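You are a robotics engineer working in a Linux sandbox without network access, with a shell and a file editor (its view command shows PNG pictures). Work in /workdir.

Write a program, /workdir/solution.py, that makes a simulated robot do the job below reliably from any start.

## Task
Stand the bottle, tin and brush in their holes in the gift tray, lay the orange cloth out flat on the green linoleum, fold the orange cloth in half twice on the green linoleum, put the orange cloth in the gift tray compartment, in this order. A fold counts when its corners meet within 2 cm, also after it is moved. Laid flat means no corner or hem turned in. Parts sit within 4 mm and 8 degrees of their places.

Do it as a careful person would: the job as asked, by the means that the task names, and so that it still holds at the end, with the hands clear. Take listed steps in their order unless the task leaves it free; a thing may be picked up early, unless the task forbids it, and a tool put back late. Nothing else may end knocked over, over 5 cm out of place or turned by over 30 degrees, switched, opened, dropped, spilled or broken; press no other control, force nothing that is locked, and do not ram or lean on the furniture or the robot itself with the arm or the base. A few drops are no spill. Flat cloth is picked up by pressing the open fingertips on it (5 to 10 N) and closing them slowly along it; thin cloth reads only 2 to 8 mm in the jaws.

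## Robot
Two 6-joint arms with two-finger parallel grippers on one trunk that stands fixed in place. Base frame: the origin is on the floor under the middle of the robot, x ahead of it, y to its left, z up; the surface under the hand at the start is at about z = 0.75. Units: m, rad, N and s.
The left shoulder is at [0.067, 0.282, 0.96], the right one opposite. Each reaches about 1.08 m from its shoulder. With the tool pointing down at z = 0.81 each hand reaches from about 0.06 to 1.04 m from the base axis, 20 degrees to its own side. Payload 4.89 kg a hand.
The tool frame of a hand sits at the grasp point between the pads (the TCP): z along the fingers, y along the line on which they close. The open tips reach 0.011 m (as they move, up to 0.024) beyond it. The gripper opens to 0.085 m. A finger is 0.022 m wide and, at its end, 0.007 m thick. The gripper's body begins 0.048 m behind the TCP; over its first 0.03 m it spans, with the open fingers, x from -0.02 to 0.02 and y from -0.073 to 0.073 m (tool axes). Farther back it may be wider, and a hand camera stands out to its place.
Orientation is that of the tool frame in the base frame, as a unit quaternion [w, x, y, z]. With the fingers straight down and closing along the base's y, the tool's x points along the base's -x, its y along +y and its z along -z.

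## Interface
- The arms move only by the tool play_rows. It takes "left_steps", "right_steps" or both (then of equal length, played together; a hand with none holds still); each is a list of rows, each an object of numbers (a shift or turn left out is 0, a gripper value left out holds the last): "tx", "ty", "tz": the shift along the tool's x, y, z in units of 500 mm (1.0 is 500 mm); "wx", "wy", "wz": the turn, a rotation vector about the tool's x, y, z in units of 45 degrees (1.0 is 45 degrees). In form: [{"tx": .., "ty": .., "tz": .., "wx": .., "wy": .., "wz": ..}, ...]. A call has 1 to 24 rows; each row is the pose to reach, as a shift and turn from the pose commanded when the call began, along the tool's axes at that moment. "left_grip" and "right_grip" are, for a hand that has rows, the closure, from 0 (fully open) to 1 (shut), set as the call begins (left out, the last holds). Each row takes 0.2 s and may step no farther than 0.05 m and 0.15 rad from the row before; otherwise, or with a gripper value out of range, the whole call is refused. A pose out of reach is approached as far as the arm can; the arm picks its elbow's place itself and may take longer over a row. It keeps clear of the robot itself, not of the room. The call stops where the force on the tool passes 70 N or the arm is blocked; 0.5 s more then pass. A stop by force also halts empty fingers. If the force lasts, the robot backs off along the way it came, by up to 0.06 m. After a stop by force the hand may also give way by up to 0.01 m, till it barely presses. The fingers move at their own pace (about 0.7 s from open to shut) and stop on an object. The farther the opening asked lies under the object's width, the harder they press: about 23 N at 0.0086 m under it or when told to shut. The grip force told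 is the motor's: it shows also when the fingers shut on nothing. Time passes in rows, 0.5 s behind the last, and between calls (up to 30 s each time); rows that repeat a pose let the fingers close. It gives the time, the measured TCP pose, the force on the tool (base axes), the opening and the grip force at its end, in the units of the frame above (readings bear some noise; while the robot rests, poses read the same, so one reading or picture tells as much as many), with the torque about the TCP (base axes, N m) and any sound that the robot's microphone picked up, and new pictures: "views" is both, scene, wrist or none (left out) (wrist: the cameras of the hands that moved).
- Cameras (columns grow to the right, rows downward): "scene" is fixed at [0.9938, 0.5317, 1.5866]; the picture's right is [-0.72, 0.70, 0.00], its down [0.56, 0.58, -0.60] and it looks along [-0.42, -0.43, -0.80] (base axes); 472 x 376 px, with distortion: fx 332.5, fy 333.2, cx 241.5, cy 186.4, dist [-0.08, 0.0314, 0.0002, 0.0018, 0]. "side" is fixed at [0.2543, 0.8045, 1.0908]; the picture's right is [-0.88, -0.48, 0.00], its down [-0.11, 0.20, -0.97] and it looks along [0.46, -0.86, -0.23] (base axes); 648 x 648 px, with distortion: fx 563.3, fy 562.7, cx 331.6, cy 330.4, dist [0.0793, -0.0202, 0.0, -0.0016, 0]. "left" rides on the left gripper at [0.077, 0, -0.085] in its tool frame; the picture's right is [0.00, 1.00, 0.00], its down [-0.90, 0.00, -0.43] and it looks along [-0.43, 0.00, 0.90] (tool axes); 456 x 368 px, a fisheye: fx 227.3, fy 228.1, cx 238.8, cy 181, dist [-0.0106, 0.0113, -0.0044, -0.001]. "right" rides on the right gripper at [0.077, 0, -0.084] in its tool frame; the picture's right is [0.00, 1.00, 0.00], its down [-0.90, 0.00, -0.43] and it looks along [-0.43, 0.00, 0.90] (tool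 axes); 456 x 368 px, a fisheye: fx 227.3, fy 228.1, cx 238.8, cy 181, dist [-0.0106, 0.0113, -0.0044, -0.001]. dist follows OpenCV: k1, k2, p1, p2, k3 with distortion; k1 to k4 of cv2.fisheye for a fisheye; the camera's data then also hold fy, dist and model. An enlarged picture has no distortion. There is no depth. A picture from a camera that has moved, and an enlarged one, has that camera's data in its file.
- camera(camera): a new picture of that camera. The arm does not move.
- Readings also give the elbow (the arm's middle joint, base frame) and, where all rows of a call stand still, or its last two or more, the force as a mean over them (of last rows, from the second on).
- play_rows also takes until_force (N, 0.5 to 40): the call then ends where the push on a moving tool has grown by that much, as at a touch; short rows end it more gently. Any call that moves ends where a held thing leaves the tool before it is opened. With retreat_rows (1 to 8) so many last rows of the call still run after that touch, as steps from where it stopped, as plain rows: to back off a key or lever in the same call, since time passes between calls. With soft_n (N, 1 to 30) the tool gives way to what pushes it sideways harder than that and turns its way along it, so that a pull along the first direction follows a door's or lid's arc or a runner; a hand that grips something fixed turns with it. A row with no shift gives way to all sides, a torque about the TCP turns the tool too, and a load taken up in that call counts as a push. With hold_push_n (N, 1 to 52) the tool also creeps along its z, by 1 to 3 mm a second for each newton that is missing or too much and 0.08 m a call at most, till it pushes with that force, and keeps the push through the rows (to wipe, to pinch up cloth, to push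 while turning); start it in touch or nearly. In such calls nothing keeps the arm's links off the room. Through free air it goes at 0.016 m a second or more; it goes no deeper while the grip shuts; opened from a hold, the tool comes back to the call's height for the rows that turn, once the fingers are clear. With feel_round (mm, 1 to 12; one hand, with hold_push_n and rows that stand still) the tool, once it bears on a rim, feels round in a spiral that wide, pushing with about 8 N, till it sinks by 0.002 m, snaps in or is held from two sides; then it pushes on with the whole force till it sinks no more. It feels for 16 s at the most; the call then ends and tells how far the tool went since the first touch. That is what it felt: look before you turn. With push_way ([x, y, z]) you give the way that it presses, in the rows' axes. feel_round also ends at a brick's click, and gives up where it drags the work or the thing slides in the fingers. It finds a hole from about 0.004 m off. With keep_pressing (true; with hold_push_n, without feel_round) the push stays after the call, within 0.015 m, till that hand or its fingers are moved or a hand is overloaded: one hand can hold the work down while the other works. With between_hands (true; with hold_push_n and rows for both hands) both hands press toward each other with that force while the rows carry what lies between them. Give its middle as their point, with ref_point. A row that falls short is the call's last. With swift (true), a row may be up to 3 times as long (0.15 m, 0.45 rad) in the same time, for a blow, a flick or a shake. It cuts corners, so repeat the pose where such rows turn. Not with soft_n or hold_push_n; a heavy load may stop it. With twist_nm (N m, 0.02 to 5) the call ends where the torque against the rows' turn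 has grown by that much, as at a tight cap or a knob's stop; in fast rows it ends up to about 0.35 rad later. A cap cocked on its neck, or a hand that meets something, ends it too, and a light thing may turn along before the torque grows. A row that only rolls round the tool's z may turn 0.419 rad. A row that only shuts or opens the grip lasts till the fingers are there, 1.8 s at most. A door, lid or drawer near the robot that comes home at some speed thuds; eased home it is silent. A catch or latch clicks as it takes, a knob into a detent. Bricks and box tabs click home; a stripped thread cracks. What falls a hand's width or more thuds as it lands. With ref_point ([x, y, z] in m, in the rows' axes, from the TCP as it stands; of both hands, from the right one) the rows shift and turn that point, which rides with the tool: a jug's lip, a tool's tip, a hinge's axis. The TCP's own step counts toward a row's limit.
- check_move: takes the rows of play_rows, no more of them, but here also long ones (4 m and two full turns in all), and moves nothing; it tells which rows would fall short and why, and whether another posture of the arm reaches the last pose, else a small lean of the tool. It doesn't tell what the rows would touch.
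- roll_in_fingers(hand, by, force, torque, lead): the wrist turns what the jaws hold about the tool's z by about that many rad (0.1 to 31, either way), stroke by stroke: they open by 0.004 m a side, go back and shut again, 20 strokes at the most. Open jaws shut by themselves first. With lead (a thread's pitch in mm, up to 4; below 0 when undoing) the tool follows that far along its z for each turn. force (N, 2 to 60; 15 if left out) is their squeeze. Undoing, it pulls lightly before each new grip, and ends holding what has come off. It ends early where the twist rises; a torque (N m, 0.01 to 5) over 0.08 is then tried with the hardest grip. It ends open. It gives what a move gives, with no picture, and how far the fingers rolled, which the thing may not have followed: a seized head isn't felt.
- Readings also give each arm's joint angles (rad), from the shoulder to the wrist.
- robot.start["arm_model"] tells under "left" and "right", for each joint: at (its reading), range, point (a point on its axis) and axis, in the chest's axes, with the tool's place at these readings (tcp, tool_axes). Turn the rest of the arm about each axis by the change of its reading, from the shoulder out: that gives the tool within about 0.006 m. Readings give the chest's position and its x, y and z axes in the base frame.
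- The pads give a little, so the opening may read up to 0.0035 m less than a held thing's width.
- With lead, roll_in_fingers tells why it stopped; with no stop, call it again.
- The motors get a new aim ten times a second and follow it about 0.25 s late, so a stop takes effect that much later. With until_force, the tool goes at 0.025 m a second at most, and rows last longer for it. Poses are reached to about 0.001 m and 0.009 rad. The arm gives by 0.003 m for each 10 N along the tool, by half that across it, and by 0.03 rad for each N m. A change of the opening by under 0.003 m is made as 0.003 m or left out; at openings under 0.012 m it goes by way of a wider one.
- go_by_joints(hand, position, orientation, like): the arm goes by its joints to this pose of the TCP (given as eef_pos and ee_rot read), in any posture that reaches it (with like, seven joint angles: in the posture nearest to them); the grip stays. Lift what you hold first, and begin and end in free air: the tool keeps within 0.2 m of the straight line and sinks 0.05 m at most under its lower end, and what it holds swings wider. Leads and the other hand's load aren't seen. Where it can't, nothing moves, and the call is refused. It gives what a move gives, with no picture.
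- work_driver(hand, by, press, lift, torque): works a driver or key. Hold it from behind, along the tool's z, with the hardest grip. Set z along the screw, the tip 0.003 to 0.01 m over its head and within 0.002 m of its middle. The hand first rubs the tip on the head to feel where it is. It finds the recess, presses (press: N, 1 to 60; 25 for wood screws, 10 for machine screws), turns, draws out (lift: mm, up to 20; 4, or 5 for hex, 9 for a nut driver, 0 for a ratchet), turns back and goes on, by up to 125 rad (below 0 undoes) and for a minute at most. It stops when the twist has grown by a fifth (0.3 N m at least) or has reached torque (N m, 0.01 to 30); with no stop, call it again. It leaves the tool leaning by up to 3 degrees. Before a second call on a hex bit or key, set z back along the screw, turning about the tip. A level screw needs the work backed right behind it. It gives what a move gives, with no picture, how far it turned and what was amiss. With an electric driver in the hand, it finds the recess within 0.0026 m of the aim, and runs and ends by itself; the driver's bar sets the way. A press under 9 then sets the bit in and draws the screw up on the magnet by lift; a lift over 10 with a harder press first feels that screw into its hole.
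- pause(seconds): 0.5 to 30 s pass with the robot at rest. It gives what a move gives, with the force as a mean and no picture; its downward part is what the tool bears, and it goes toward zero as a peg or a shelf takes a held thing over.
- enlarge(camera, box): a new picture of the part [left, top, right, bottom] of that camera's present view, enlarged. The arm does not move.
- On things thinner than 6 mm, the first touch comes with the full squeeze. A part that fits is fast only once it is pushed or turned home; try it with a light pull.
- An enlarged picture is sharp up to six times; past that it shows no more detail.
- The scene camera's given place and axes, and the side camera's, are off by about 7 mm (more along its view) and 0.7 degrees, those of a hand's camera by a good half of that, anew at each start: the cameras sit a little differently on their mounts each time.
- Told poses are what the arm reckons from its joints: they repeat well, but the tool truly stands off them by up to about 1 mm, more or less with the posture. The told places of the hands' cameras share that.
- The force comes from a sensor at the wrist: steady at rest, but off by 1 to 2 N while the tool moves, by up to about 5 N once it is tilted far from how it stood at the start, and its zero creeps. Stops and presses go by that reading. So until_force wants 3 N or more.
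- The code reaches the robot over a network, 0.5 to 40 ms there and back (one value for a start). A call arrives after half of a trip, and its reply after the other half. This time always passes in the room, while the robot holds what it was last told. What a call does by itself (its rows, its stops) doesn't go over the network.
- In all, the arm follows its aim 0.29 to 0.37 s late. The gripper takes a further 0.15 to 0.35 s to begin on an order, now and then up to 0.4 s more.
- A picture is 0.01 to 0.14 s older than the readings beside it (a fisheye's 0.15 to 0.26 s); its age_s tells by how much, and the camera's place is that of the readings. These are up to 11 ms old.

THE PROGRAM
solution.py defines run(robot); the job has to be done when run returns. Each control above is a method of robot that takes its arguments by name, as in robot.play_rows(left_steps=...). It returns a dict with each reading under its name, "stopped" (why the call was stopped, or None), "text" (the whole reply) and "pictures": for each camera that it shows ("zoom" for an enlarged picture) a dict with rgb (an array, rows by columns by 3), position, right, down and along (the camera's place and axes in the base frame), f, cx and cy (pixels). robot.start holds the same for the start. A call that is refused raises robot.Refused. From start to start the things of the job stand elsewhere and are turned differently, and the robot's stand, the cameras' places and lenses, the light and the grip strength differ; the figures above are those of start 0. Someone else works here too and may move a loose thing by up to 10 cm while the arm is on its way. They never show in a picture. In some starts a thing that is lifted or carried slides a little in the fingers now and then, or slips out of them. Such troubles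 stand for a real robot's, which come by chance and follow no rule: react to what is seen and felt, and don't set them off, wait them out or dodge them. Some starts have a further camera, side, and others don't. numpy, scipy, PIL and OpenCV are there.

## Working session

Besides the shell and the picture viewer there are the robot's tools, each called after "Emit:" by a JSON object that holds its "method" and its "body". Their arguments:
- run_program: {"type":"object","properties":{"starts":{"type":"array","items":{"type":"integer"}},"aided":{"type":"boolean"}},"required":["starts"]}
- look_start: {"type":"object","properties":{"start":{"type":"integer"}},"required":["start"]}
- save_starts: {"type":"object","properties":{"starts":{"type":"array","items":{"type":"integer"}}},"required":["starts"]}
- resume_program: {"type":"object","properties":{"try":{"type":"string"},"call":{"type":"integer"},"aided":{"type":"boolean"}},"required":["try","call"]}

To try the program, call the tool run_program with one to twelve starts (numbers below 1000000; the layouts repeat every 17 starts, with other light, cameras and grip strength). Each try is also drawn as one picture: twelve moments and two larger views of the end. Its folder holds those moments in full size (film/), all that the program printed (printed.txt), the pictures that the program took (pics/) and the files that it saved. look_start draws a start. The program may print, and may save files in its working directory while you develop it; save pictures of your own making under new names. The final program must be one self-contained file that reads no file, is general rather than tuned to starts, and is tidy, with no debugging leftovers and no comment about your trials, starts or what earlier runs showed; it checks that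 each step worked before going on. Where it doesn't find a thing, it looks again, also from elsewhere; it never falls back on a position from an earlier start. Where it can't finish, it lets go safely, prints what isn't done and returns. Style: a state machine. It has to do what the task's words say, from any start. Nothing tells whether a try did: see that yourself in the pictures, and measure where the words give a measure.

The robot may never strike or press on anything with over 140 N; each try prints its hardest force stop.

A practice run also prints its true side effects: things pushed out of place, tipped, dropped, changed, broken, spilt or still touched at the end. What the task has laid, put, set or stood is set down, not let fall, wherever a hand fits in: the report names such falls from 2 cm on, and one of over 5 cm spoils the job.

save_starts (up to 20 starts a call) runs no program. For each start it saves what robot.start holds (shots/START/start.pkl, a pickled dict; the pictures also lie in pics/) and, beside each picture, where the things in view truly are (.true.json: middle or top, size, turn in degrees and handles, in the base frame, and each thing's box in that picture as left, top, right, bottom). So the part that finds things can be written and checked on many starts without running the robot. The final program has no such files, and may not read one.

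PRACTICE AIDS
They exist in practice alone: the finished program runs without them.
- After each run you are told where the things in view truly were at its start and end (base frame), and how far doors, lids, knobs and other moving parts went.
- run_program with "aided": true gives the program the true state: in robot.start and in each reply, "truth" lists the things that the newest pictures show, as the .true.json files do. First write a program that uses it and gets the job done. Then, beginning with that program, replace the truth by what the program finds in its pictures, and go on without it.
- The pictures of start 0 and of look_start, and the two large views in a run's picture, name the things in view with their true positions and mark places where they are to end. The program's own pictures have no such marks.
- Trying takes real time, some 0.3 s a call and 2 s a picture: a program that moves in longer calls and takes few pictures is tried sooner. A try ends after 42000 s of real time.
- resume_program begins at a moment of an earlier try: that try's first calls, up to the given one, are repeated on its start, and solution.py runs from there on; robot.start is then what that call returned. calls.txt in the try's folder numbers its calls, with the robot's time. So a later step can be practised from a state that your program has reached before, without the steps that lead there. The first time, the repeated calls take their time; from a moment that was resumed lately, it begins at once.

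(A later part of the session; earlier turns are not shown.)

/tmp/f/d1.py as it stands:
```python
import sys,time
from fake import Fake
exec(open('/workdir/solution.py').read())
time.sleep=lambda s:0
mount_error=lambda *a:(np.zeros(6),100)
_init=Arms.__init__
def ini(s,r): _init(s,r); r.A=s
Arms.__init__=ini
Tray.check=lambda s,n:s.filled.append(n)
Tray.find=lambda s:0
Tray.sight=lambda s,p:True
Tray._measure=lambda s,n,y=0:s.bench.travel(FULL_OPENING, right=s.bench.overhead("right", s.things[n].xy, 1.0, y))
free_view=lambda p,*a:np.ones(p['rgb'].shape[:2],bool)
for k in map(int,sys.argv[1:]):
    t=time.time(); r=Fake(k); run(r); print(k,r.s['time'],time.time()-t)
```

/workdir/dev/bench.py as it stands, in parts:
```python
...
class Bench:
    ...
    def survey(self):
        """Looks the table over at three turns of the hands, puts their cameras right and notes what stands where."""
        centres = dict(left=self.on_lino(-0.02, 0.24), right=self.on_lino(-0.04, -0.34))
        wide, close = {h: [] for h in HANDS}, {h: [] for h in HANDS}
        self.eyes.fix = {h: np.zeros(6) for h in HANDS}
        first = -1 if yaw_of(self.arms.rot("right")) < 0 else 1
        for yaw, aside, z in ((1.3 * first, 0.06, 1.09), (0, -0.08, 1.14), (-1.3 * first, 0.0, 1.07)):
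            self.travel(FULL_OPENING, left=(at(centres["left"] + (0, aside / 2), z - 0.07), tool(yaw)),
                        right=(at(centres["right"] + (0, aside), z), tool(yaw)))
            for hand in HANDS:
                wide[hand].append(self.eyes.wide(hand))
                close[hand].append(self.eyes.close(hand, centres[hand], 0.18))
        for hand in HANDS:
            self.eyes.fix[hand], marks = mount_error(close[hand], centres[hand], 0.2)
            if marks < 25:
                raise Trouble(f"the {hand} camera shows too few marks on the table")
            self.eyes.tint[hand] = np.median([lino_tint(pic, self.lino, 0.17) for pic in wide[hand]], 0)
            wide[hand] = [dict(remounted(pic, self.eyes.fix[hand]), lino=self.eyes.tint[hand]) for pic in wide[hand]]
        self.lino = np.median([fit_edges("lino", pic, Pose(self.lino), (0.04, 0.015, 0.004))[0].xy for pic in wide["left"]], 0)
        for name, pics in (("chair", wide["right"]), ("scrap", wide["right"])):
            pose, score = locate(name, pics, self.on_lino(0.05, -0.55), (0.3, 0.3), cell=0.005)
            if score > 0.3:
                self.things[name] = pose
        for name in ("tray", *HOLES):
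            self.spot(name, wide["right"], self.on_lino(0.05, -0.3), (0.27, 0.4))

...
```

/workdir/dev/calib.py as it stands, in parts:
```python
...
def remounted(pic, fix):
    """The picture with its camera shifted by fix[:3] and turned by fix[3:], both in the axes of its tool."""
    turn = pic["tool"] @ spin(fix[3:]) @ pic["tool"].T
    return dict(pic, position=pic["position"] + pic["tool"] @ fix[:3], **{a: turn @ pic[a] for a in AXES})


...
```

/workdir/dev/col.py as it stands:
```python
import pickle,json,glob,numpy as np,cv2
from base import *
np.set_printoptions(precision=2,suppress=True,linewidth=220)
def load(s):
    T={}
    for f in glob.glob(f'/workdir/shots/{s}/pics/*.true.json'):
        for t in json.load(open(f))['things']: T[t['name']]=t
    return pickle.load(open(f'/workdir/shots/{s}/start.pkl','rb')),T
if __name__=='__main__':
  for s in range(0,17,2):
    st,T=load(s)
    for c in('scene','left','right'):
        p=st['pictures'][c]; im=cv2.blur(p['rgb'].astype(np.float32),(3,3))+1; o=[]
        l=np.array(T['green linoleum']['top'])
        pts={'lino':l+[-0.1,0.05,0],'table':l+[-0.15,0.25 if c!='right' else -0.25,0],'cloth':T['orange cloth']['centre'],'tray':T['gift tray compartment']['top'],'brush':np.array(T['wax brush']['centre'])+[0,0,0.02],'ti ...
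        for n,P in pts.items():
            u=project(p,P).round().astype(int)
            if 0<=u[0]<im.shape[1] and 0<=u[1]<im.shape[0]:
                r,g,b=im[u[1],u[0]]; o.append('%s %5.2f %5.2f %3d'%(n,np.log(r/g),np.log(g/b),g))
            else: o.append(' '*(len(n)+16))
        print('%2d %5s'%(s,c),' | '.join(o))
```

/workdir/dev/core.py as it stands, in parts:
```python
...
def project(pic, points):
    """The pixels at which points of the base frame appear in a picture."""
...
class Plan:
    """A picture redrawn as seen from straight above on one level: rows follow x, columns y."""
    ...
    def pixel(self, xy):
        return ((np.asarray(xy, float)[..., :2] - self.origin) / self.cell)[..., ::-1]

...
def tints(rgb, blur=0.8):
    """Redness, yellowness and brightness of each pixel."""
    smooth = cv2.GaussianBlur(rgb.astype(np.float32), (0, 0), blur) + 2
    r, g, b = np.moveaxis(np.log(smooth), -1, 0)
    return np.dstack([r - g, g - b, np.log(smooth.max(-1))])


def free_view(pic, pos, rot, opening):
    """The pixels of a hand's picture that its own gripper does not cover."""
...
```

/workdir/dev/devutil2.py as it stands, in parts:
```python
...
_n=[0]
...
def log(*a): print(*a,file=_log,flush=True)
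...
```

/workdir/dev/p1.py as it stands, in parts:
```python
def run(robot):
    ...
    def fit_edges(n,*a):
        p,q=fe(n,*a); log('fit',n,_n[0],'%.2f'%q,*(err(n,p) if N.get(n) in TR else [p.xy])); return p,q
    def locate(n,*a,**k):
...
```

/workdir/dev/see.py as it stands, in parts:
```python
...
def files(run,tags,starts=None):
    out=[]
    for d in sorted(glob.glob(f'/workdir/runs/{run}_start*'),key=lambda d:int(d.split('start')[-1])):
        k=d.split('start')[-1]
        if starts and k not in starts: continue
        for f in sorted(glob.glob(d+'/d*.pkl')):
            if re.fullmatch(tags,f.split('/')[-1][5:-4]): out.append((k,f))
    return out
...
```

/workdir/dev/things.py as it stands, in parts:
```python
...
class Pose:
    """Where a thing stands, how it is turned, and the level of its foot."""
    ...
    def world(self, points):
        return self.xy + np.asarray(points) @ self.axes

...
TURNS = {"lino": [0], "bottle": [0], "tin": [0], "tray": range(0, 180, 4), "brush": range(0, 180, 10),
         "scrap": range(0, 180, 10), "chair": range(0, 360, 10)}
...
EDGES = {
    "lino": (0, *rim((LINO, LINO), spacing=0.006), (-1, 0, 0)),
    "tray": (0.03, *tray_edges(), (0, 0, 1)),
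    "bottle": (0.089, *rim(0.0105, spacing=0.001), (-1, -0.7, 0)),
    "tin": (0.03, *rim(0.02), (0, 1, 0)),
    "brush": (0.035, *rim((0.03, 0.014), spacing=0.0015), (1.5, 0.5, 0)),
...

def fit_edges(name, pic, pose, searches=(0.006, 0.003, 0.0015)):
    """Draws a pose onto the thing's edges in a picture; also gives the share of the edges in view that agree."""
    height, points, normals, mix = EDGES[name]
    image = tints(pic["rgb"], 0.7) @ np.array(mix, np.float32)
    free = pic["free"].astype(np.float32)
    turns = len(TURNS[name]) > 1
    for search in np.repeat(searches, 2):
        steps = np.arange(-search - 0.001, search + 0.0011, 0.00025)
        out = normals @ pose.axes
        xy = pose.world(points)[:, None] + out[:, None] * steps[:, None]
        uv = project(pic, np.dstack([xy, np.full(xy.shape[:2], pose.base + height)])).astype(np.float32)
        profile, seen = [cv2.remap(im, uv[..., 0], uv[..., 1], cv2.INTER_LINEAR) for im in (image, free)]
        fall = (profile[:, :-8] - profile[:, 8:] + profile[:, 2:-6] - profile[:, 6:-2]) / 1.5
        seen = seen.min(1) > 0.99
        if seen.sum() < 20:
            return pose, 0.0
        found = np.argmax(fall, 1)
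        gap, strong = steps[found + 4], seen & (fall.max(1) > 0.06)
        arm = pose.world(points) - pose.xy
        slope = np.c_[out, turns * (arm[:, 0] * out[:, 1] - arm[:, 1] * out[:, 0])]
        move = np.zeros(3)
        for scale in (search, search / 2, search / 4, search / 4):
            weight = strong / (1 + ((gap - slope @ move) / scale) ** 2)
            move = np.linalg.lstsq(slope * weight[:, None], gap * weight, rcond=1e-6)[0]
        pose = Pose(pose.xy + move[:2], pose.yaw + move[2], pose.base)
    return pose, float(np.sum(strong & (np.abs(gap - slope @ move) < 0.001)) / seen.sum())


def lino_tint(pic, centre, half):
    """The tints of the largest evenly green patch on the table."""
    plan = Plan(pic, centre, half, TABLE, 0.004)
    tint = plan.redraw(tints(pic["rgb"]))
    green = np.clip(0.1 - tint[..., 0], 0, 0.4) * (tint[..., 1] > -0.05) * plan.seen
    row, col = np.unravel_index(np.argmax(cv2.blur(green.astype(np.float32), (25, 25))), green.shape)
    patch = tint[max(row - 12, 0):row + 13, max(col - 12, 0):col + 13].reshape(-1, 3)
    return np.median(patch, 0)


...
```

```bash
cd /workdir/dev; export PYTHONPATH=$PYTHONPATH:/workdir/dev:/workdir; cat > t8.py <<'E'
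from see import *
from col import load
exec(open('core.py').read()+open('calib.py').read()+open('things.py').read())
np.set_printoptions(precision=1,suppress=True,linewidth=220)
FIX=pickle.load(open('fix007.pkl','rb'))
for k in map(str,range(12)):
    o=[k]
    for _,f in files('007','calR|tray',[k]):
        d=pickle.load(open(f,'rb')); T={t['name']:t for t in d['truth']}; t=T['oak gift tray']
        pic=remounted(dict(d['pic'],tool=d['rot']),FIX['calR',k]); pic['free']=free_view(pic,d['pos'],d['rot'],0.085)
        p0=Pose(np.array(t['centre'][:2])+0.005,np.radians(t['yaw']+2))
        p,q=fit_edges('tray',pic,p0,(0.015,0.007,0.003)); _,q2=fit_edges('tray',pic,Pose(p0.xy,p0.yaw+np.pi),(0.015,0.007,0.003))
        o+=[(p.xy-t['centre'][:2])*1000,'%.2f/%.2f'%(q,q2)]
    print(*o)
    if k in('0','6'):
        P=Plan(pic,p.xy,0.17,0.78,0.0004); im=P.rgb[...,::-1].copy()
        for u in P.pixel(p.world(EDGES['tray'][1])): cv2.circle(im,tuple(u.round().astype(int)),1,(255,0,0),-1)
        globals()['im'+k]=im
cv2.imwrite('m.png',np.hstack([im0,im6]))
E
python3 t8.py
```

```text
0 [-0.6 -2.5] 0.44/0.15 [-1.9 -0.6] 0.51/0.22 [-1.  -0.8] 0.56/0.30 [-1.5  0.6] 0.58/0.22
1 [-2.2  0.6] 0.61/0.17 [ 0.7 -0.2] 0.68/0.27 [-2.4  1.1] 0.64/0.21 [-1.8  1.2] 0.61/0.22
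2 [-2.6  4.3] 0.64/0.21 [-1.1  2.1] 0.71/0.24 [-2.6  3.9] 0.77/0.30 [-2.4  3.6] 0.64/0.21
3 [3.6 1.7] 0.49/0.16 [2.4 1.8] 0.56/0.18 [0.7 3.2] 0.46/0.24 [1.7 2.6] 0.65/0.25
4 [-1.7  3.3] 0.48/0.25 [-0.4 -0.1] 0.56/0.13 [-2.5  4.2] 0.68/0.47 [-1.5  2.3] 0.58/0.12
5 [ 0.2 -0.5] 0.63/0.17 [ 2.2 -1.3] 0.62/0.15 [ 0.2 -0. ] 0.63/0.20 [0.4 0. ] 0.62/0.24
6 [-0.5 -1.2] 0.51/0.26 [-0.8 -0. ] 0.61/0.27 [-1.3 -0.6] 0.63/0.65 [-0.8 -0.6] 0.68/0.29
7 [-0.4 -3.5] 0.75/0.24 [ 0.1 -3.5] 0.85/0.33 [ 0.5 -2.9] 0.83/0.50 [ 0.6 -3.3] 0.84/0.51
8 [ 2.1 -2.2] 0.52/0.18 [ 2.7 -3.6] 0.65/0.23 [ 1.7 -1.8] 0.70/0.36 [ 2.3 -2.1] 0.57/0.27
9 [-0.   1.8] 0.43/0.11 [ 0.3 -2.7] 0.59/0.28 [-0.7  1.2] 0.52/0.43 [-0.2  0.7] 0.47/0.16
10 [2.  1.5] 0.64/0.25 [0.7 0.7] 0.75/0.27 [0.  1.6] 0.96/0.21 [0.7 1.3] 0.83/0.31
11 [-5.   4.7] 0.45/0.19 [-4.   1.3] 0.36/0.20 [-4.2  4.2] 0.45/0.22 [-3.8  3.6] 0.43/0.21
```

View /workdir/dev/m.png

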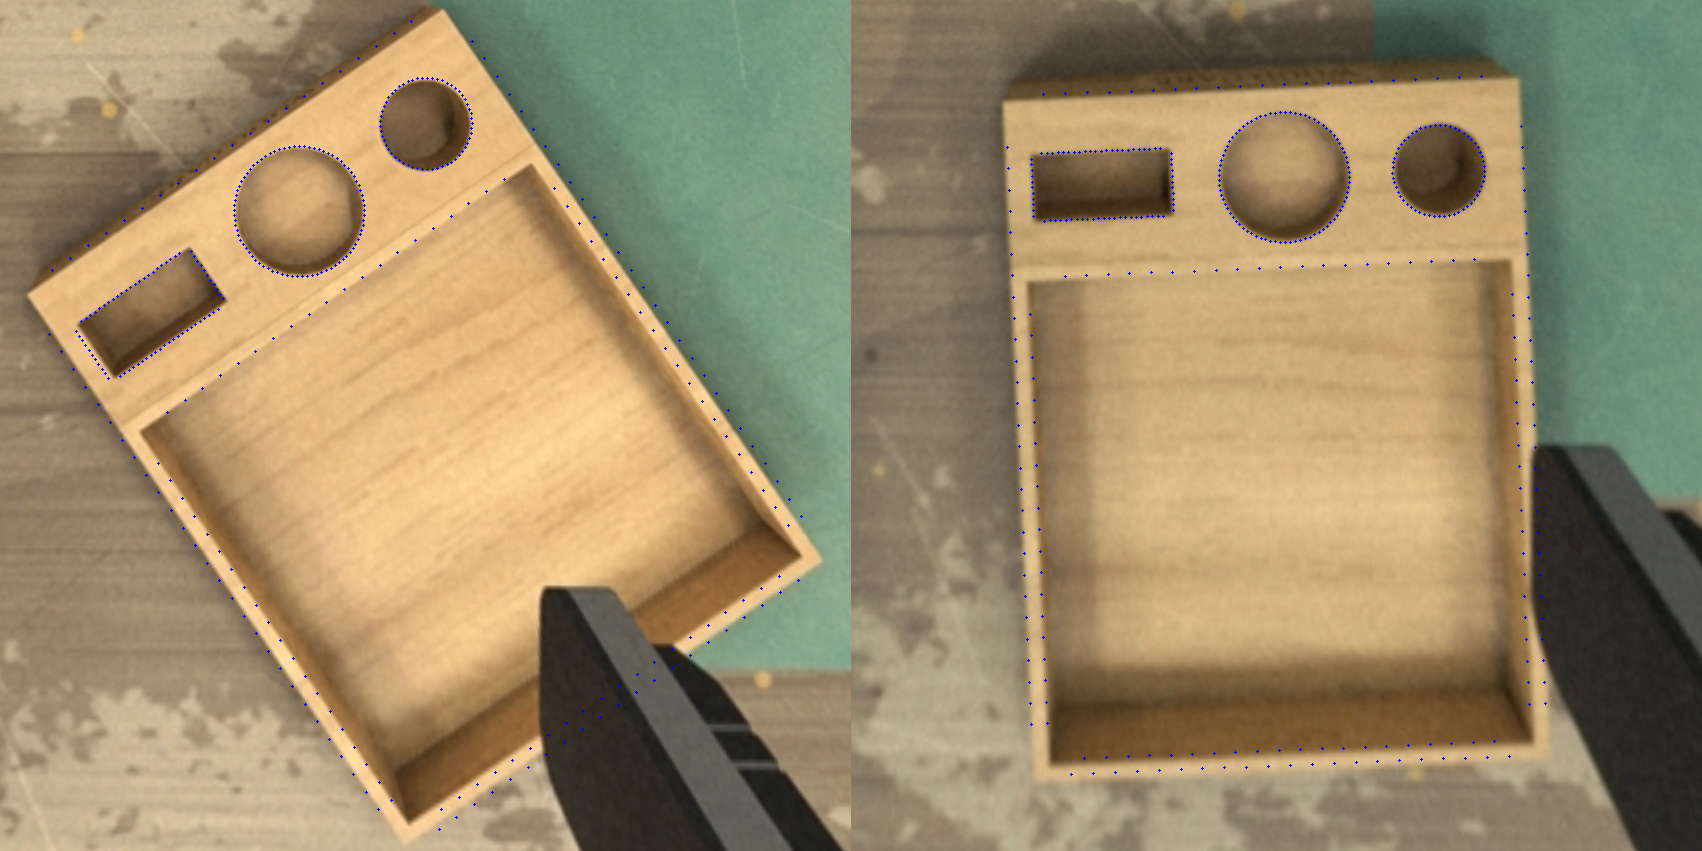

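```bash
cd /workdir/dev; export PYTHONPATH=$PYTHONPATH:/workdir/dev:/workdir; python3 - <<'E'
s=open('things.py').read()
a=s.index('def fit_edges'); b=s.index('def lino_tint')
s=s[:a]+'''def fit_edges(name, pic, pose, searches=(0.006, 0.003, 0.0015)):
    """Draws a pose onto the thing's edges in a picture; also gives the share of the edges in view that agree."""
    height, points, normals, mix = EDGES[name]
    image = tints(pic["rgb"], 0.7) @ np.array(mix, np.float32)
    free, eye = pic["free"].astype(np.float32), pic["position"]
    level, turns, rises = pose.base + height, len(TURNS[name]) > 1, name == "tray"
    for search in np.repeat(searches, 2):
        steps = np.arange(-search - 0.001, search + 0.0011, 0.00025)
        out, edge = normals @ pose.axes, pose.world(points)
        xy = edge[:, None] + out[:, None] * steps[:, None]
        uv = project(pic, np.dstack([xy, np.full(xy.shape[:2], level)])).astype(np.float32)
        profile, seen = [cv2.remap(im, uv[..., 0], uv[..., 1], cv2.INTER_LINEAR) for im in (image, free)]
        fall = (profile[:, :-8] - profile[:, 8:] + profile[:, 2:-6] - profile[:, 6:-2]) / 1.5
        seen = seen.min(1) > 0.99
        gap, strong = steps[np.argmax(fall, 1) + 4], seen & (fall.max(1) > 0.05)
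        if strong.sum() < 15:
            return pose, 0.0
        arm = edge - pose.xy
        slope = np.c_[out, turns * (arm[:, 0] * out[:, 1] - arm[:, 1] * out[:, 0]),
                      (rises and search < 0.01) * np.sum((edge - eye[:2]) * out, 1) / (eye[2] - level)]
        move = np.zeros(4)
        for scale in (search, search / 2, search / 4, search / 4):
            weight = strong / (1 + ((gap - slope @ move) / scale) ** 2)
            move = np.linalg.lstsq(np.vstack([slope * weight[:, None], np.diag([0.1, 0.1, 0.001, 0.3])]),
                                   np.r_[gap * weight, 0, 0, 0, 0.3 * (pose.base + height - level)], rcond=None)[0]
        pose, level = Pose(pose.xy + move[:2], pose.yaw + move[2], pose.base), level + move[3]
    fit_edges.level = level
    return pose, float(np.sum(strong & (np.abs(gap - slope @ move) < 0.001)) / max(seen.sum(), 0.5 * len(seen)))


'''+s[b:]
open('things.py','w').write(s)
s=open('bench.py').read().replace("0.45:\n            self.things[name] = pose\n        return score > 0.45","0.4:\n            self.things[name] = pose\n        return score > 0.4"); open('bench.py','w').write(s)
s=open('t8.py').read().replace("(0.015,0.007,0.003)); _,q2","(0.015,0.007,0.003)); lv=fit_edges.level; _,q2").replace("'%.2f/%.2f'%(q,q2)","'%.2f/%.2f z%.0f'%(q,q2,lv*1000-780)"); open('t8.py','w').write(s)
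s=open('p1.py').read().replace("log('fit',n,_n[0],'%.2f'%q,","log('fit',n,_n[0],'%.2f z%.4f'%(q,getattr(fit_edges,'level',0)),"); open('p1.py','w').write(s)
E
python3 t8.py; cat core.py calib.py things.py bench.py parts.py devutil2.py p1.py > ../solution.py; cd /tmp/f; for k in 0 3 5 10 13 15; do python3 d1.py $k 2>&1 | tail -4 | tr '\n' ' '; grep -E 'took|shift|Error|File' log.txt | tr '\n' ' '; echo; done
```

```text
0 [-0.  1.] 0.79/0.32 z-7 [-0.1 -1.4] 0.79/0.36 z-5 [0.  0.9] 0.85/0.51 z-6 [0.5 0.8] 0.87/0.40 z-6
1 [-2.5 -0.8] 0.84/0.31 z6 [0.1 0.6] 0.89/0.32 z4 [-3.2  1.1] 0.91/0.31 z4 [-2.7  1. ] 0.90/0.33 z4
2 [-3.1  2.8] 0.84/0.34 z4 [-1.4  2.2] 0.87/0.40 z3 [-3.2  3.4] 0.91/0.43 z3 [-3.4  3.2] 0.90/0.34 z4
3 [-0.8  1.5] 0.75/0.31 z5 [0.6 2. ] 0.72/0.32 z3 [-1.2  3.6] 0.77/0.30 z3 [-1.   3.2] 0.79/0.33 z3
4 [-2.9  0.3] 0.54/0.44 z6 [-1.4 -0.5] 0.71/0.33 z5 [-3.6  2.5] 0.66/0.39 z4 [-4.1  1.5] 0.72/0.25 z6
5 [-1.5 -1.3] 0.83/0.33 z7 [0.7 0.1] 0.91/0.36 z7 [-2.5  0.2] 0.87/0.26 z9 [-2.4  0.2] 0.92/0.30 z9
6 [-0.6 -1.3] 0.53/0.39 z0 [-1.3 -0.2] 0.67/0.31 z2 [-1.4 -0.5] 0.65/0.37 z0 [-1.7 -0.8] 0.69/0.23 z2
7 [-0.7 -3.8] 0.76/0.26 z1 [-0.1 -3.5] 0.79/0.34 z1 [ 0.2 -3. ] 0.88/0.50 z1 [ 0.1 -3.3] 0.92/0.53 z1
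8 [ 0.7 -3.3] 0.61/0.19 z4 [ 1.3 -3.1] 0.69/0.37 z5 [ 1.  -1.9] 0.73/0.34 z2 [ 0.3 -2.6] 0.77/0.56 z5
9 [-0.7  0.8] 0.50/0.20 z2 [ 0.8 -2.4] 0.61/0.30 z-2 [0.7 2.3] 0.60/0.28 z-4 [-0.9  0.2] 0.52/0.20 z2
10 [0.2 1.4] 0.74/0.30 z2 [0.6 0.7] 0.76/0.29 z0 [-0.   1.6] 0.48/0.21 z0 [0.3 1.3] 0.84/0.33 z0
11 [-3.1  5.3] 0.78/0.28 z-6 [0.1 0.6] 0.70/0.35 z-7 [-2.2  3.9] 0.75/0.22 z-6 [-1.4  3.3] 0.75/0.31 z-7
['bottle', 'tin', 'brush'] ['[ 0.08 -0.06]'] 0 56.20000000000002 8.355721473693848 shift [0. 0.] took bottle ((0, 0.035), 0.15) took tin ((0, 0.05), 0) took brush ((0, 0.028), 0.3) shift [ 0.08 -0.06] shifted [ 0.08 -0.06] 
[] ["KeyError('tray')"] 3 4.5 6.132842779159546   File "<string>", line 966, in run   File "<string>", line 878, in shift_for_reach KeyError: 'tray' 
['bottle', 'tin', 'brush'] ['[-0.04 -0.11]'] 5 52.400000000000006 8.214582204818726 shift [0. 0.] took bottle ((0, 0.035), 0) took tin ((0, 0.05), 0) took brush ((0, 0.028), 0) shift [-0.04 -0.11] shifted [-0.04 -0.11] 
[] ["KeyError('tray')"] 10 4.5 6.344978332519531   File "<string>", line 966, in run   File "<string>", line 878, in shift_for_reach KeyError: 'tray' 
['bottle', 'tin', 'brush'] ['[0. 0.]'] 13 38.199999999999996 5.996180772781372 shift [0. 0.] took bottle ((0, 0.035), -0.15) took tin ((0, 0.05), 0) took brush ((0, 0.028), 0) shift [0. 0.] shifted [0. 0.] 
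[] ["KeyError('tray')"] 15 4.5 5.951637268066406   File "<string>", line 966, in run   File "<string>", line 878, in shift_for_reach KeyError: 'tray' 
```

Emit:
{"method": "run_program", "body": {"starts": [17,18,20,21,22,25,27,30,31,19], "aided": true}}

```text
start 17: the program ran to its end; ended at 155 s after 125 calls; force stops 0; side effects: none; picture: runs/009_start17/film.png
truly, at the start (base frame, m): oak gift tray middle [0.809, -0.081, 0.765], turned -56.0 degrees; oil bottle middle [0.768, -0.329, 0.794], turned 12.0 degrees; beeswax tin middle [0.582, -0.21, 0.765], turned -164.0 degrees; wax brush middle [0.636, -0.4, 0.77], turned -16.0 degrees; orange cloth middle [0.762, 0.362, 0.767], its own corners [[0.705, 0.289, 0.751], [0.757, 0.349, 0.751], [0.776, 0.478, 0.751], [0.785, 0.302, 0.76]], 21% lying open; green linoleum top [0.74, 0.12, 0.75], turned -90.0 degrees; gift tray compartment top [0.836, -0.062, 0.755], turned -56.0 degrees; walnut finial middle [0.72, -0.48, 0.993], turned -90.0 degrees; chair spindle middle [0.72, -0.51, 0.904], turned -90.0 degrees; crest rail middle [0.72, -0.54, 0.968], turned -90.0 degrees; chair spindle middle [0.72, -0.54, 0.904], turned -90.0 degrees; doll chair middle [0.67, -0.54, 0.871], turned -90.0 degrees; chair spindle middle [0.72, -0.57, 0.904], turned -90.0 degrees; walnut finial middle [0.72, -0.6, 0.993], turned -90.0 degrees
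truly, at the end (base frame, m): oak gift tray middle [0.811, -0.081, 0.765], turned -57.0 degrees; oil bottle middle [0.688, -0.077, 0.802], turned 13.0 degrees; beeswax tin middle [0.723, -0.129, 0.783], turned 176.0 degrees; wax brush middle [0.745, -0.199, 0.8], turned -52.0 degrees; orange cloth middle [0.762, 0.362, 0.767], its own corners [[0.705, 0.289, 0.751], [0.757, 0.349, 0.751], [0.776, 0.478, 0.751], [0.785, 0.302, 0.76]], 21% lying open; green linoleum top [0.74, 0.12, 0.75], turned -90.0 degrees; gift tray compartment top [0.839, -0.063, 0.755], turned -57.0 degrees; scrap tray middle [0.91, -0.37, 0.765], turned -90.0 degrees
['bottle', 'tin'] ['a move was stopped: stopped in row 4 (right hand): the held thing left the tool; the commanded pose is now the measured one', 'a move was stopped: stopped in row 15 (right hand): the held thing left the tool; the commanded pose is now the measured one', 'the brush does not show clearly', 'the brush does not show clearly', '[ 0.034 -0.094]']

start 18: the program ran to its end; ended at 132 s after 133 calls; force stops 0; side effects: none; picture: runs/009_start18/film.png
truly, at the start (base frame, m): oak gift tray middle [0.767, -0.159, 0.765], turned -3.0 degrees; oil bottle middle [0.589, -0.364, 0.794], turned -98.0 degrees; beeswax tin middle [0.754, -0.367, 0.765], turned 166.0 degrees; wax brush middle [0.61, -0.243, 0.77], turned -64.0 degrees; orange cloth middle [0.75, 0.291, 0.766], its own corners [[0.67, 0.237, 0.751], [0.732, 0.286, 0.751], [0.799, 0.399, 0.751], [0.763, 0.216, 0.776]], 22% lying open; green linoleum top [0.74, 0.02, 0.75], turned -90.0 degrees; gift tray compartment top [0.769, -0.126, 0.755], turned -3.0 degrees; walnut finial middle [0.72, -0.58, 0.993], turned -90.0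 degrees; chair spindle middle [0.72, -0.61, 0.904], turned -90.0 degrees; crest rail middle [0.72, -0.64, 0.968], turned -90.0 degrees; chair spindle middle [0.72, -0.64, 0.904], turned -90.0 degrees; doll chair middle [0.67, -0.64, 0.871], turned -90.0 degrees; chair spindle middle [0.72, -0.67, 0.904], turned -90.0 degrees; walnut finial middle [0.72, -0.7, 0.993], turned -90.0 degrees
truly, at the end (base frame, m): oak gift tray middle [0.767, -0.159, 0.765], turned -3.0 degrees; oil bottle middle [0.691, -0.257, 0.802], turned -95.0 degrees; beeswax tin middle [0.753, -0.26, 0.783], turned 169.0 degrees; wax brush middle [0.821, -0.275, 0.794], turned -22.0 degrees; orange cloth middle [0.75, 0.291, 0.766], its own corners [[0.67, 0.237, 0.751], [0.732, 0.286, 0.751], [0.799, 0.399, 0.751], [0.763, 0.216, 0.776]], 22% lying open; green linoleum top [0.74, 0.02, 0.75], turned -90.0 degrees; gift tray compartment top [0.769, -0.126, 0.755], turned -3.0 degrees
['bottle'] ['the tray does not show clearly', 'the tin does not show clearly', 'the tin does not show clearly', 'the tray does not show clearly', 'the brush does not show clearly', 'the brush does not show clearly', '[-0.021 -0.118]']

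start 20: the program ran to its end; ended at 136 s after 134 calls; force stops 0; side effects: none; picture: runs/009_start20/film.png
truly, at the start (base frame, m): oak gift tray middle [0.831, -0.155, 0.765], turned 76.0 degrees; oil bottle middle [0.584, -0.274, 0.794], turned -34.0 degrees; beeswax tin middle [0.6, -0.101, 0.765], turned -102.0 degrees; wax brush middle [0.573, -0.195, 0.77], turned 106.0 degrees; orange cloth middle [0.765, 0.367, 0.769], its own corners [[0.683, 0.302, 0.751], [0.753, 0.35, 0.751], [0.79, 0.477, 0.751], [0.797, 0.303, 0.751]], 22% lying open; green linoleum top [0.74, 0.12, 0.75], turned -90.0 degrees; gift tray compartment top [0.799, -0.147, 0.755], turned 76.0 degrees; walnut finial middle [0.72, -0.48, 0.993], turned -90.0 degrees; chair spindle middle [0.72, -0.51, 0.904], turned -90.0 degrees; crest rail middle [0.72, -0.54, 0.968], turned -90.0 degrees; chair spindle middle [0.72, -0.54, 0.904], turned -90.0 degrees; doll chair middle [0.67, -0.54, 0.871], turned -90.0 degrees; chair spindle middle [0.72, -0.57, 0.904], turned -90.0 degrees; scrap tray middle [0.91, -0.37, 0.765], turned -90.0 degrees; walnut finial middle [0.72, -0.6, 0.993], turned -90.0 degrees
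truly, at the end (base frame, m): oak gift tray middle [0.832, -0.157, 0.765], turned 76.0 degrees; oil bottle middle [0.912, -0.25, 0.802], turned 16.0 degrees; beeswax tin middle [0.927, -0.189, 0.783], turned -48.0 degrees; wax brush middle [0.945, -0.119, 0.782], turned -104.0 degrees; orange cloth middle [0.765, 0.367, 0.769], its own corners [[0.683, 0.302, 0.751], [0.753, 0.35, 0.751], [0.79, 0.477, 0.751], [0.797, 0.303, 0.751]], 22% lying open; green linoleum top [0.74, 0.12, 0.75], turned -90.0 degrees; gift tray compartment top [0.8, -0.148, 0.755], turned 76.0 degrees; scrap tray middle [0.91, -0.37, 0.765], turned -90.0 degrees; walnut finial middle [0.72, -0.48, 0.993], turned -90.0 degrees; chair spindle middle [0.72, -0.51, 0.904], turned -90.0 degrees; doll chair middle [0.67, -0.54, 0.871], turned -90.0 degrees; chair spindle middle [0.72, -0.54, 0.904], turned -90.0 degrees; crest rail middle [0.72, -0.54, 0.968], turned -90.0 degrees; chair spindle middle [0.72, -0.57, 0.904], turned -90.0 degrees; walnut finial middle [0.72, -0.6, 0.993], turned -90.0 degrees
['bottle', 'tin'] ['the tin has been moved', 'the tray does not show clearly', 'the brush has been moved', 'the brush does not show clearly', '[0. 0.]']

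start 21: the program ran to its end; ended at 117 s after 121 calls; force stops 0; side effects: none; picture: runs/009_start21/film.png
truly, at the start (base frame, m): oak gift tray middle [0.875, -0.195, 0.765], turned -82.0 degrees; oil bottle middle [0.646, -0.472, 0.794], turned 147.0 degrees; beeswax tin middle [0.652, -0.235, 0.765], turned -131.0 degrees; wax brush middle [0.773, -0.46, 0.77], turned -114.0 degrees; orange cloth middle [0.759, 0.273, 0.769], its own corners [[0.672, 0.238, 0.751], [0.761, 0.247, 0.751], [0.842, 0.361, 0.751], [0.748, 0.206, 0.78]], 21% lying open; green linoleum top [0.74, 0.02, 0.75], turned -90.0 degrees; gift tray compartment top [0.907, -0.191, 0.755], turned -82.0 degrees; walnut finial middle [0.72, -0.58, 0.993], turned -90.0 degrees; chair spindle middle [0.72, -0.61, 0.904], turned -90.0 degrees; crest rail middle [0.72, -0.64, 0.968], turned -90.0 degrees; chair spindle middle [0.72, -0.64, 0.904], turned -90.0 degrees; doll chair middle [0.67, -0.64, 0.871], turned -90.0 degrees; chair spindle middle [0.72, -0.67, 0.904], turned -90.0 degrees; walnut finial middle [0.72, -0.7, 0.993], turned -90.0 degrees
truly, at the end (base frame, m): oak gift tray middle [0.883, -0.234, 0.765], turned -83.0 degrees; oil bottle middle [0.774, -0.176, 0.802], turned 93.0 degrees; beeswax tin middle [0.782, -0.239, 0.783], turned 151.0 degrees; wax brush middle [0.792, -0.309, 0.789], turned -83.0 degrees; orange cloth middle [0.759, 0.273, 0.769], its own corners [[0.672, 0.238, 0.751], [0.761, 0.247, 0.751], [0.842, 0.361, 0.751], [0.748, 0.206, 0.78]], 21% lying open; green linoleum top [0.74, 0.02, 0.75], turned -90.0 degrees; gift tray compartment top [0.916, -0.229, 0.755], turned -83.0 degrees; scrap tray middle [0.91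, -0.47, 0.765], turned -90.0 degrees; chair spindle middle [0.72, -0.61, 0.904], turned -90.0 degrees; walnut finial middle [0.72, -0.58, 0.993], turned -90.0 degrees; chair spindle middle [0.72, -0.64, 0.904], turned -90.0 degrees; crest rail middle [0.72, -0.64, 0.968], turned -90.0 degrees; doll chair middle [0.67, -0.64, 0.871], turned -90.0 degrees; chair spindle middle [0.72, -0.67, 0.904], turned -90.0 degrees; lattice trivet leaflet middle [0.969, -0.48, 0.558], turned -90.0 degrees; walnut finial middle [0.72, -0.7, 0.993], turned -90.0 degrees
['bottle'] ['the tray does not show clearly', 'the tin does not show clearly', 'the tin does not show clearly', 'the brush has been moved', 'the tray does not show clearly', 'the brush does not show clearly', '[ 0.007 -0.039]', "Trouble('the tray has been moved')"]

start 22: the program ran to its end; ended at 183 s after 177 calls; force stops 0; side effects: none; picture: runs/009_start22/film.png
truly, at the start (base frame, m): oak gift tray middle [0.792, -0.07, 0.765], turned 11.0 degrees; oil bottle middle [0.594, -0.118, 0.794], turned 136.0 degrees; beeswax tin middle [0.584, -0.269, 0.765], turned 3.0 degrees; wax brush middle [0.712, -0.302, 0.77], turned -20.0 degrees; orange cloth middle [0.79, 0.388, 0.766], its own corners [[0.717, 0.331, 0.751], [0.774, 0.371, 0.751], [0.842, 0.497, 0.751], [0.842, 0.312, 0.751]], 28% lying open; green linoleum top [0.74, 0.12, 0.75], turned -90.0 degrees; gift tray compartment top [0.786, -0.038, 0.755], turned 11.0 degrees; walnut finial middle [0.72, -0.48, 0.993], turned -90.0 degrees; chair spindle middle [0.72, -0.51, 0.904], turned -90.0 degrees; crest rail middle [0.72, -0.54, 0.968], turned -90.0 degrees; chair spindle middle [0.72, -0.54, 0.904], turned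 -90.0 degrees; doll chair middle [0.67, -0.54, 0.871], turned -90.0 degrees
truly, at the end (base frame, m): oak gift tray middle [0.792, -0.072, 0.765], turned 11.0 degrees; oil bottle middle [0.743, -0.186, 0.802], turned 137.0 degrees; beeswax tin middle [0.804, -0.173, 0.783], turned 8.0 degrees; wax brush middle [0.878, -0.159, 0.789], turned 11.0 degrees; orange cloth middle [0.79, 0.388, 0.766], its own corners [[0.717, 0.331, 0.751], [0.774, 0.371, 0.751], [0.842, 0.497, 0.751], [0.842, 0.312, 0.751]], 28% lying open; green linoleum top [0.74, 0.12, 0.75], turned -90.0 degrees; gift tray compartment top [0.785, -0.04, 0.755], turned 11.0 degrees
['tin'] ['the tray does not show clearly', 'the tray does not show clearly', 'the tray does not show clearly', 'a move was stopped: stopped in row 5 (right hand): the held thing left the tool; the commanded pose is now the measured one', 'the tin has been moved', 'the tray does not show clearly', 'the brush does not show clearly', 'the brush does not show clearly', '[ 0.041 -0.113]']

start 25: the program ran to its end; ended at 156 s after 136 calls; force stops 0; side effects: none; picture: runs/009_start25/film.png
truly, at the start (base frame, m): oak gift tray middle [0.888, -0.154, 0.765], turned -15.0 degrees; oil bottle middle [0.643, -0.45, 0.794], turned -145.0 degrees; beeswax tin middle [0.671, -0.2, 0.765], turned -76.0 degrees; wax brush middle [0.644, -0.341, 0.77], turned -110.0 degrees; orange cloth middle [0.776, 0.315, 0.77], its own corners [[0.716, 0.225, 0.751], [0.781, 0.307, 0.751], [0.761, 0.418, 0.751], [0.783, 0.26, 0.79]], 19% lying open; green linoleum top [0.74, 0.02, 0.75], turned -90.0 degrees; gift tray compartment top [0.897, -0.122, 0.755], turned -15.0 degrees; walnut finial middle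 [0.72, -0.58, 0.993], turned -90.0 degrees; chair spindle middle [0.72, -0.61, 0.904], turned -90.0 degrees; crest rail middle [0.72, -0.64, 0.968], turned -90.0 degrees; chair spindle middle [0.72, -0.64, 0.904], turned -90.0 degrees; doll chair middle [0.67, -0.64, 0.871], turned -90.0 degrees; chair spindle middle [0.72, -0.67, 0.904], turned -90.0 degrees; walnut finial middle [0.72, -0.7, 0.993], turned -90.0 degrees; scrap tray middle [0.91, -0.47, 0.765], turned -90.0 degrees
truly, at the end (base frame, m): 
['bottle'] ['the tray does not show clearly', 'the tin does not show clearly', 'the tin does not show clearly', 'a move was stopped: stopped in row 8 (right hand): the held thing left the tool; the commanded pose is now the measured one', 'the brush is not to be seen', 'the brush is not to be seen', '[ 0.034 -0.094]']

start 27: the program ran to its end; ended at 136 s after 108 calls; force stops 0; side effects: none; picture: runs/009_start27/film.png
truly, at the start (base frame, m): oak gift tray middle [0.928, -0.272, 0.765], turned 85.0 degrees; oil bottle middle [0.668, -0.3, 0.794], turned 21.0 degrees; beeswax tin middle [0.588, -0.235, 0.765], turned 117.0 degrees; wax brush middle [0.592, -0.416, 0.77], turned -65.0 degrees; orange cloth middle [0.718, 0.369, 0.764], its own corners [[0.65, 0.311, 0.751], [0.703, 0.354, 0.751], [0.764, 0.477, 0.751], [0.757, 0.299, 0.751]], 28% lying open; green linoleum top [0.74, 0.02, 0.75], turned -90.0 degrees; gift tray compartment top [0.895, -0.269, 0.755], turned 85.0 degrees; walnut finial middle [0.72, -0.58, 0.993], turned -90.0 degrees; chair spindle middle [0.72, -0.61, 0.904], turned -90.0 degrees; crest rail middle [0.72, -0.64, 0.968], turned -90.0 degrees; chair spindle middle [0.72, -0.64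, 0.904], turned -90.0 degrees; doll chair middle [0.67, -0.64, 0.871], turned -90.0 degrees; chair spindle middle [0.72, -0.67, 0.904], turned -90.0 degrees; walnut finial middle [0.72, -0.7, 0.993], turned -90.0 degrees; scrap tray middle [0.91, -0.47, 0.765], turned -90.0 degrees
truly, at the end (base frame, m): oak gift tray middle [0.843, -0.283, 0.765], turned 84.0 degrees; oil bottle middle [0.937, -0.362, 0.802], turned 21.0 degrees; beeswax tin middle [0.943, -0.302, 0.783], turned -174.0 degrees; wax brush middle [0.978, -0.225, 0.794], turned 106.0 degrees; orange cloth middle [0.718, 0.369, 0.764], its own corners [[0.65, 0.311, 0.751], [0.703, 0.354, 0.751], [0.764, 0.477, 0.751], [0.757, 0.299, 0.751]], 28% lying open; green linoleum top [0.74, 0.02, 0.75], turned -90.0 degrees; gift tray compartment top [0.81, -0.279, 0.755], turned 84.0 degrees; scrap tray middle [0.91, -0.47, 0.765], turned -90.0 degrees; walnut finial middle [0.72, -0.58, 0.993], turned -90.0 degrees; chair spindle middle [0.72, -0.61, 0.904], turned -90.0 degrees; doll chair middle [0.67, -0.64, 0.871], turned -90.0 degrees; chair spindle middle [0.72, -0.64, 0.904], turned -90.0 degrees; crest rail middle [0.72, -0.64, 0.968], turned -90.0 degrees; chair spindle middle [0.72, -0.67, 0.904], turned -90.0 degrees; walnut finial middle [0.72, -0.7, 0.993], turned -90.0 degrees
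['bottle', 'tin'] ['the tray does not show clearly', 'the brush does not show clearly', 'the brush does not show clearly', '[0. 0.]', "Trouble('the tray has been moved')"]

start 30: the program ran to its end; ended at 98 s after 76 calls; force stops 0; side effects: none; picture: runs/009_start30/film.png
truly, at the start (base frame, m): oak gift tray middle [0.794, -0.244, 0.765], turned -91.0 degrees; oil bottle middle [0.757, -0.438, 0.794], turned -146.0 degrees; beeswax tin middle [0.574, -0.132, 0.765], turned -35.0 degrees; wax brush middle [0.591, -0.288, 0.77], turned 44.0 degrees; orange cloth middle [0.684, 0.36, 0.768], its own corners [[0.574, 0.337, 0.754], [0.667, 0.346, 0.751], [0.762, 0.458, 0.751], [0.678, 0.297, 0.763]], 24% lying open; green linoleum top [0.74, 0.07, 0.75], turned -90.0 degrees; gift tray compartment top [0.827, -0.245, 0.755], turned -91.0 degrees; walnut finial middle [0.72, -0.53, 0.993], turned -90.0 degrees; chair spindle middle [0.72, -0.56, 0.904], turned -90.0 degrees; crest rail middle [0.72, -0.59, 0.968], turned -90.0 degrees; chair spindle middle [0.72, -0.59, 0.904], turned -90.0 degrees; doll chair middle [0.67, -0.59, 0.871], turned -90.0 degrees; chair spindle middle [0.72, -0.62, 0.904], turned -90.0 degrees; walnut finial middle [0.72, -0.65, 0.993], turned -90.0 degrees; scrap tray middle [0.91, -0.42, 0.765], turned -90.0 degrees
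truly, at the end (base frame, m): oak gift tray middle [0.798, -0.25, 0.765], turned -94.0 degrees; oil bottle middle [0.704, -0.173, 0.802], turned -83.0 degrees; beeswax tin middle [0.698, -0.236, 0.783], turned 35.0 degrees; wax brush middle [0.691, -0.307, 0.782], turned 85.0 degrees; orange cloth middle [0.684, 0.36, 0.768], its own corners [[0.574, 0.337, 0.754], [0.667, 0.346, 0.751], [0.762, 0.458, 0.751], [0.678, 0.297, 0.763]], 24% lying open; green linoleum top [0.74, 0.07, 0.75], turned -90.0 degrees; gift tray compartment top [0.831, -0.253, 0.755], turned -94.0 degrees; walnut finial middle [0.72, -0.53, 0.993], turned -90.0 degrees; scrap tray middle [0.91, -0.42, 0.765], turned -90.0 degrees; chair spindle middle [0.72, -0.56, 0.904], turned -90.0 degrees; crest rail middle [0.72, -0.59, 0.968], turned -90.0 degrees; chair spindle middle [0.72, -0.59, 0.904], turned -90.0 degrees; chair spindle middle [0.72, -0.62, 0.904], turned -90.0 degrees; walnut finial middle [0.72, -0.65, 0.993], turned -90.0 degrees; doll chair middle [0.67, -0.59, 0.871], turned -90.0 degrees
['bottle', 'tin', 'brush'] ['[0. 0.]']

start 31: the program ran to its end; ended at 112 s after 103 calls; force stops 0; side effects: none; picture: runs/009_start31/film.png
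truly, at the start (base frame, m): oak gift tray middle [0.789, -0.339, 0.765], turned -106.0 degrees; oil bottle middle [0.579, -0.561, 0.794], turned 179.0 degrees; beeswax tin middle [0.567, -0.346, 0.765], turned -45.0 degrees; wax brush middle [0.661, -0.53, 0.77], turned -13.0 degrees; orange cloth middle [0.733, 0.209, 0.767], its own corners [[0.663, 0.153, 0.751], [0.723, 0.195, 0.751], [0.801, 0.31, 0.751], [0.733, 0.153, 0.766]], 20% lying open; green linoleum top [0.74, -0.08, 0.75], turned -90.0 degrees; gift tray compartment top [0.821, -0.348, 0.755], turned -106.0 degrees; walnut finial middle [0.72, -0.68, 0.993], turned -90.0 degrees; chair spindle middle [0.72, -0.71, 0.904], turned -90.0 degrees; crest rail middle [0.72, -0.74, 0.968], turned -90.0 degrees; doll chair middle [0.67, -0.74, 0.871], turned -90.0 degrees; chair spindle middle [0.72, -0.74, 0.904], turned -90.0 degrees; chair spindle middle [0.72, -0.77, 0.904], turned -90.0 degrees; walnut finial middle [0.72, -0.8, 0.993], turned -90.0 degrees
truly, at the end (base frame, m): oak gift tray middle [0.779, -0.367, 0.765], turned -106.0 degrees; oil bottle middle [0.701, -0.272, 0.802], turned 176.0 degrees; beeswax tin middle [0.685, -0.332, 0.783], turned 5.0 degrees; wax brush middle [0.66, -0.4, 0.789], turned 74.0 degrees; orange cloth middle [0.733, 0.209, 0.767], its own corners [[0.663, 0.153, 0.751], [0.723, 0.195, 0.751], [0.801, 0.31, 0.751], [0.733, 0.153, 0.766]], 20% lying open; green linoleum top [0.74, -0.08, 0.75], turned -90.0 degrees; gift tray compartment top [0.811, -0.376, 0.755], turned -106.0 degrees; scrap tray middle [0.91, -0.57, 0.765], turned -90.0 degrees; chair spindle middle [0.72, -0.71, 0.904], turned -90.0 degrees; walnut finial middle [0.72, -0.68, 0.993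], turned -90.0 degrees; chair spindle middle [0.72, -0.74, 0.904], turned -90.0 degrees; doll chair middle [0.67, -0.74, 0.871], turned -90.0 degrees; crest rail middle [0.72, -0.74, 0.968], turned -90.0 degrees; chair spindle middle [0.72, -0.77, 0.904], turned -90.0 degrees; walnut finial middle [0.72, -0.8, 0.993], turned -90.0 degrees
['bottle', 'tin'] ['the tray does not show clearly', 'the brush does not show clearly', 'the brush has been moved', '[-0.01  -0.028]', "Trouble('the tray has been moved')"]

start 19: the program ran to its end; ended at 124 s after 70 calls; force stops 0; side effects: none; picture: runs/009_start19/film.png
truly, at the start (base frame, m): oak gift tray middle [0.832, -0.234, 0.765], turned -84.0 degrees; oil bottle middle [0.76, -0.416, 0.794], turned -124.0 degrees; beeswax tin middle [0.637, -0.14, 0.765], turned -164.0 degrees; wax brush middle [0.633, -0.312, 0.77], turned 40.0 degrees; orange cloth middle [0.782, 0.41, 0.768], its own corners [[0.669, 0.375, 0.77], [0.775, 0.418, 0.751], [0.792, 0.506, 0.751], [0.742, 0.344, 0.776]], 25% lying open; green linoleum top [0.79, 0.07, 0.75], turned -90.0 degrees; gift tray compartment top [0.865, -0.23, 0.755], turned -84.0 degrees; walnut finial middle [0.77, -0.53, 0.993], turned -90.0 degrees; chair spindle middle [0.77, -0.56, 0.904], turned -90.0 degrees; crest rail middle [0.77, -0.59, 0.968], turned -90.0 degrees; chair spindle middle [0.77, -0.59, 0.904], turned -90.0 degrees; doll chair middle [0.72, -0.59, 0.871], turned -90.0 degrees
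truly, at the end (base frame, m): oak gift tray middle [0.826, -0.246, 0.765], turned -92.0 degrees; oil bottle middle [0.729, -0.173, 0.802], turned -128.0 degrees; beeswax tin middle [0.726, -0.235, 0.783], turned -102.0 degrees; wax brush middle [0.723, -0.307, 0.782], turned -90.0 degrees; orange cloth middle [0.782, 0.41, 0.768], its own corners [[0.669, 0.375, 0.77], [0.775, 0.418, 0.751], [0.792, 0.506, 0.751], [0.742, 0.344, 0.776]], 25% lying open; green linoleum top [0.79, 0.07, 0.75], turned -90.0 degrees; gift tray compartment top [0.859, -0.247, 0.755], turned -92.0 degrees; walnut finial middle [0.77, -0.53, 0.993], turned -90.0 degrees; chair spindle middle [0.77, -0.56, 0.904], turned -90.0 degrees; chair spindle middle [0.77, -0.59, 0.904], turned -90.0 degrees; doll chair middle [0.72, -0.59, 0.871], turned -90.0 degrees; crest rail middle [0.77, -0.59, 0.968], turned -90.0 degrees; chair spindle middle [0.77, -0.62, 0.904], turned -90.0 degrees; scrap tray middle [0.96, -0.42, 0.765], turned -90.0 degrees; walnut finial middle [0.77, -0.65, 0.993], turned -90.0 degrees
['bottle', 'tin', 'brush'] ['[0. 0.]']
```

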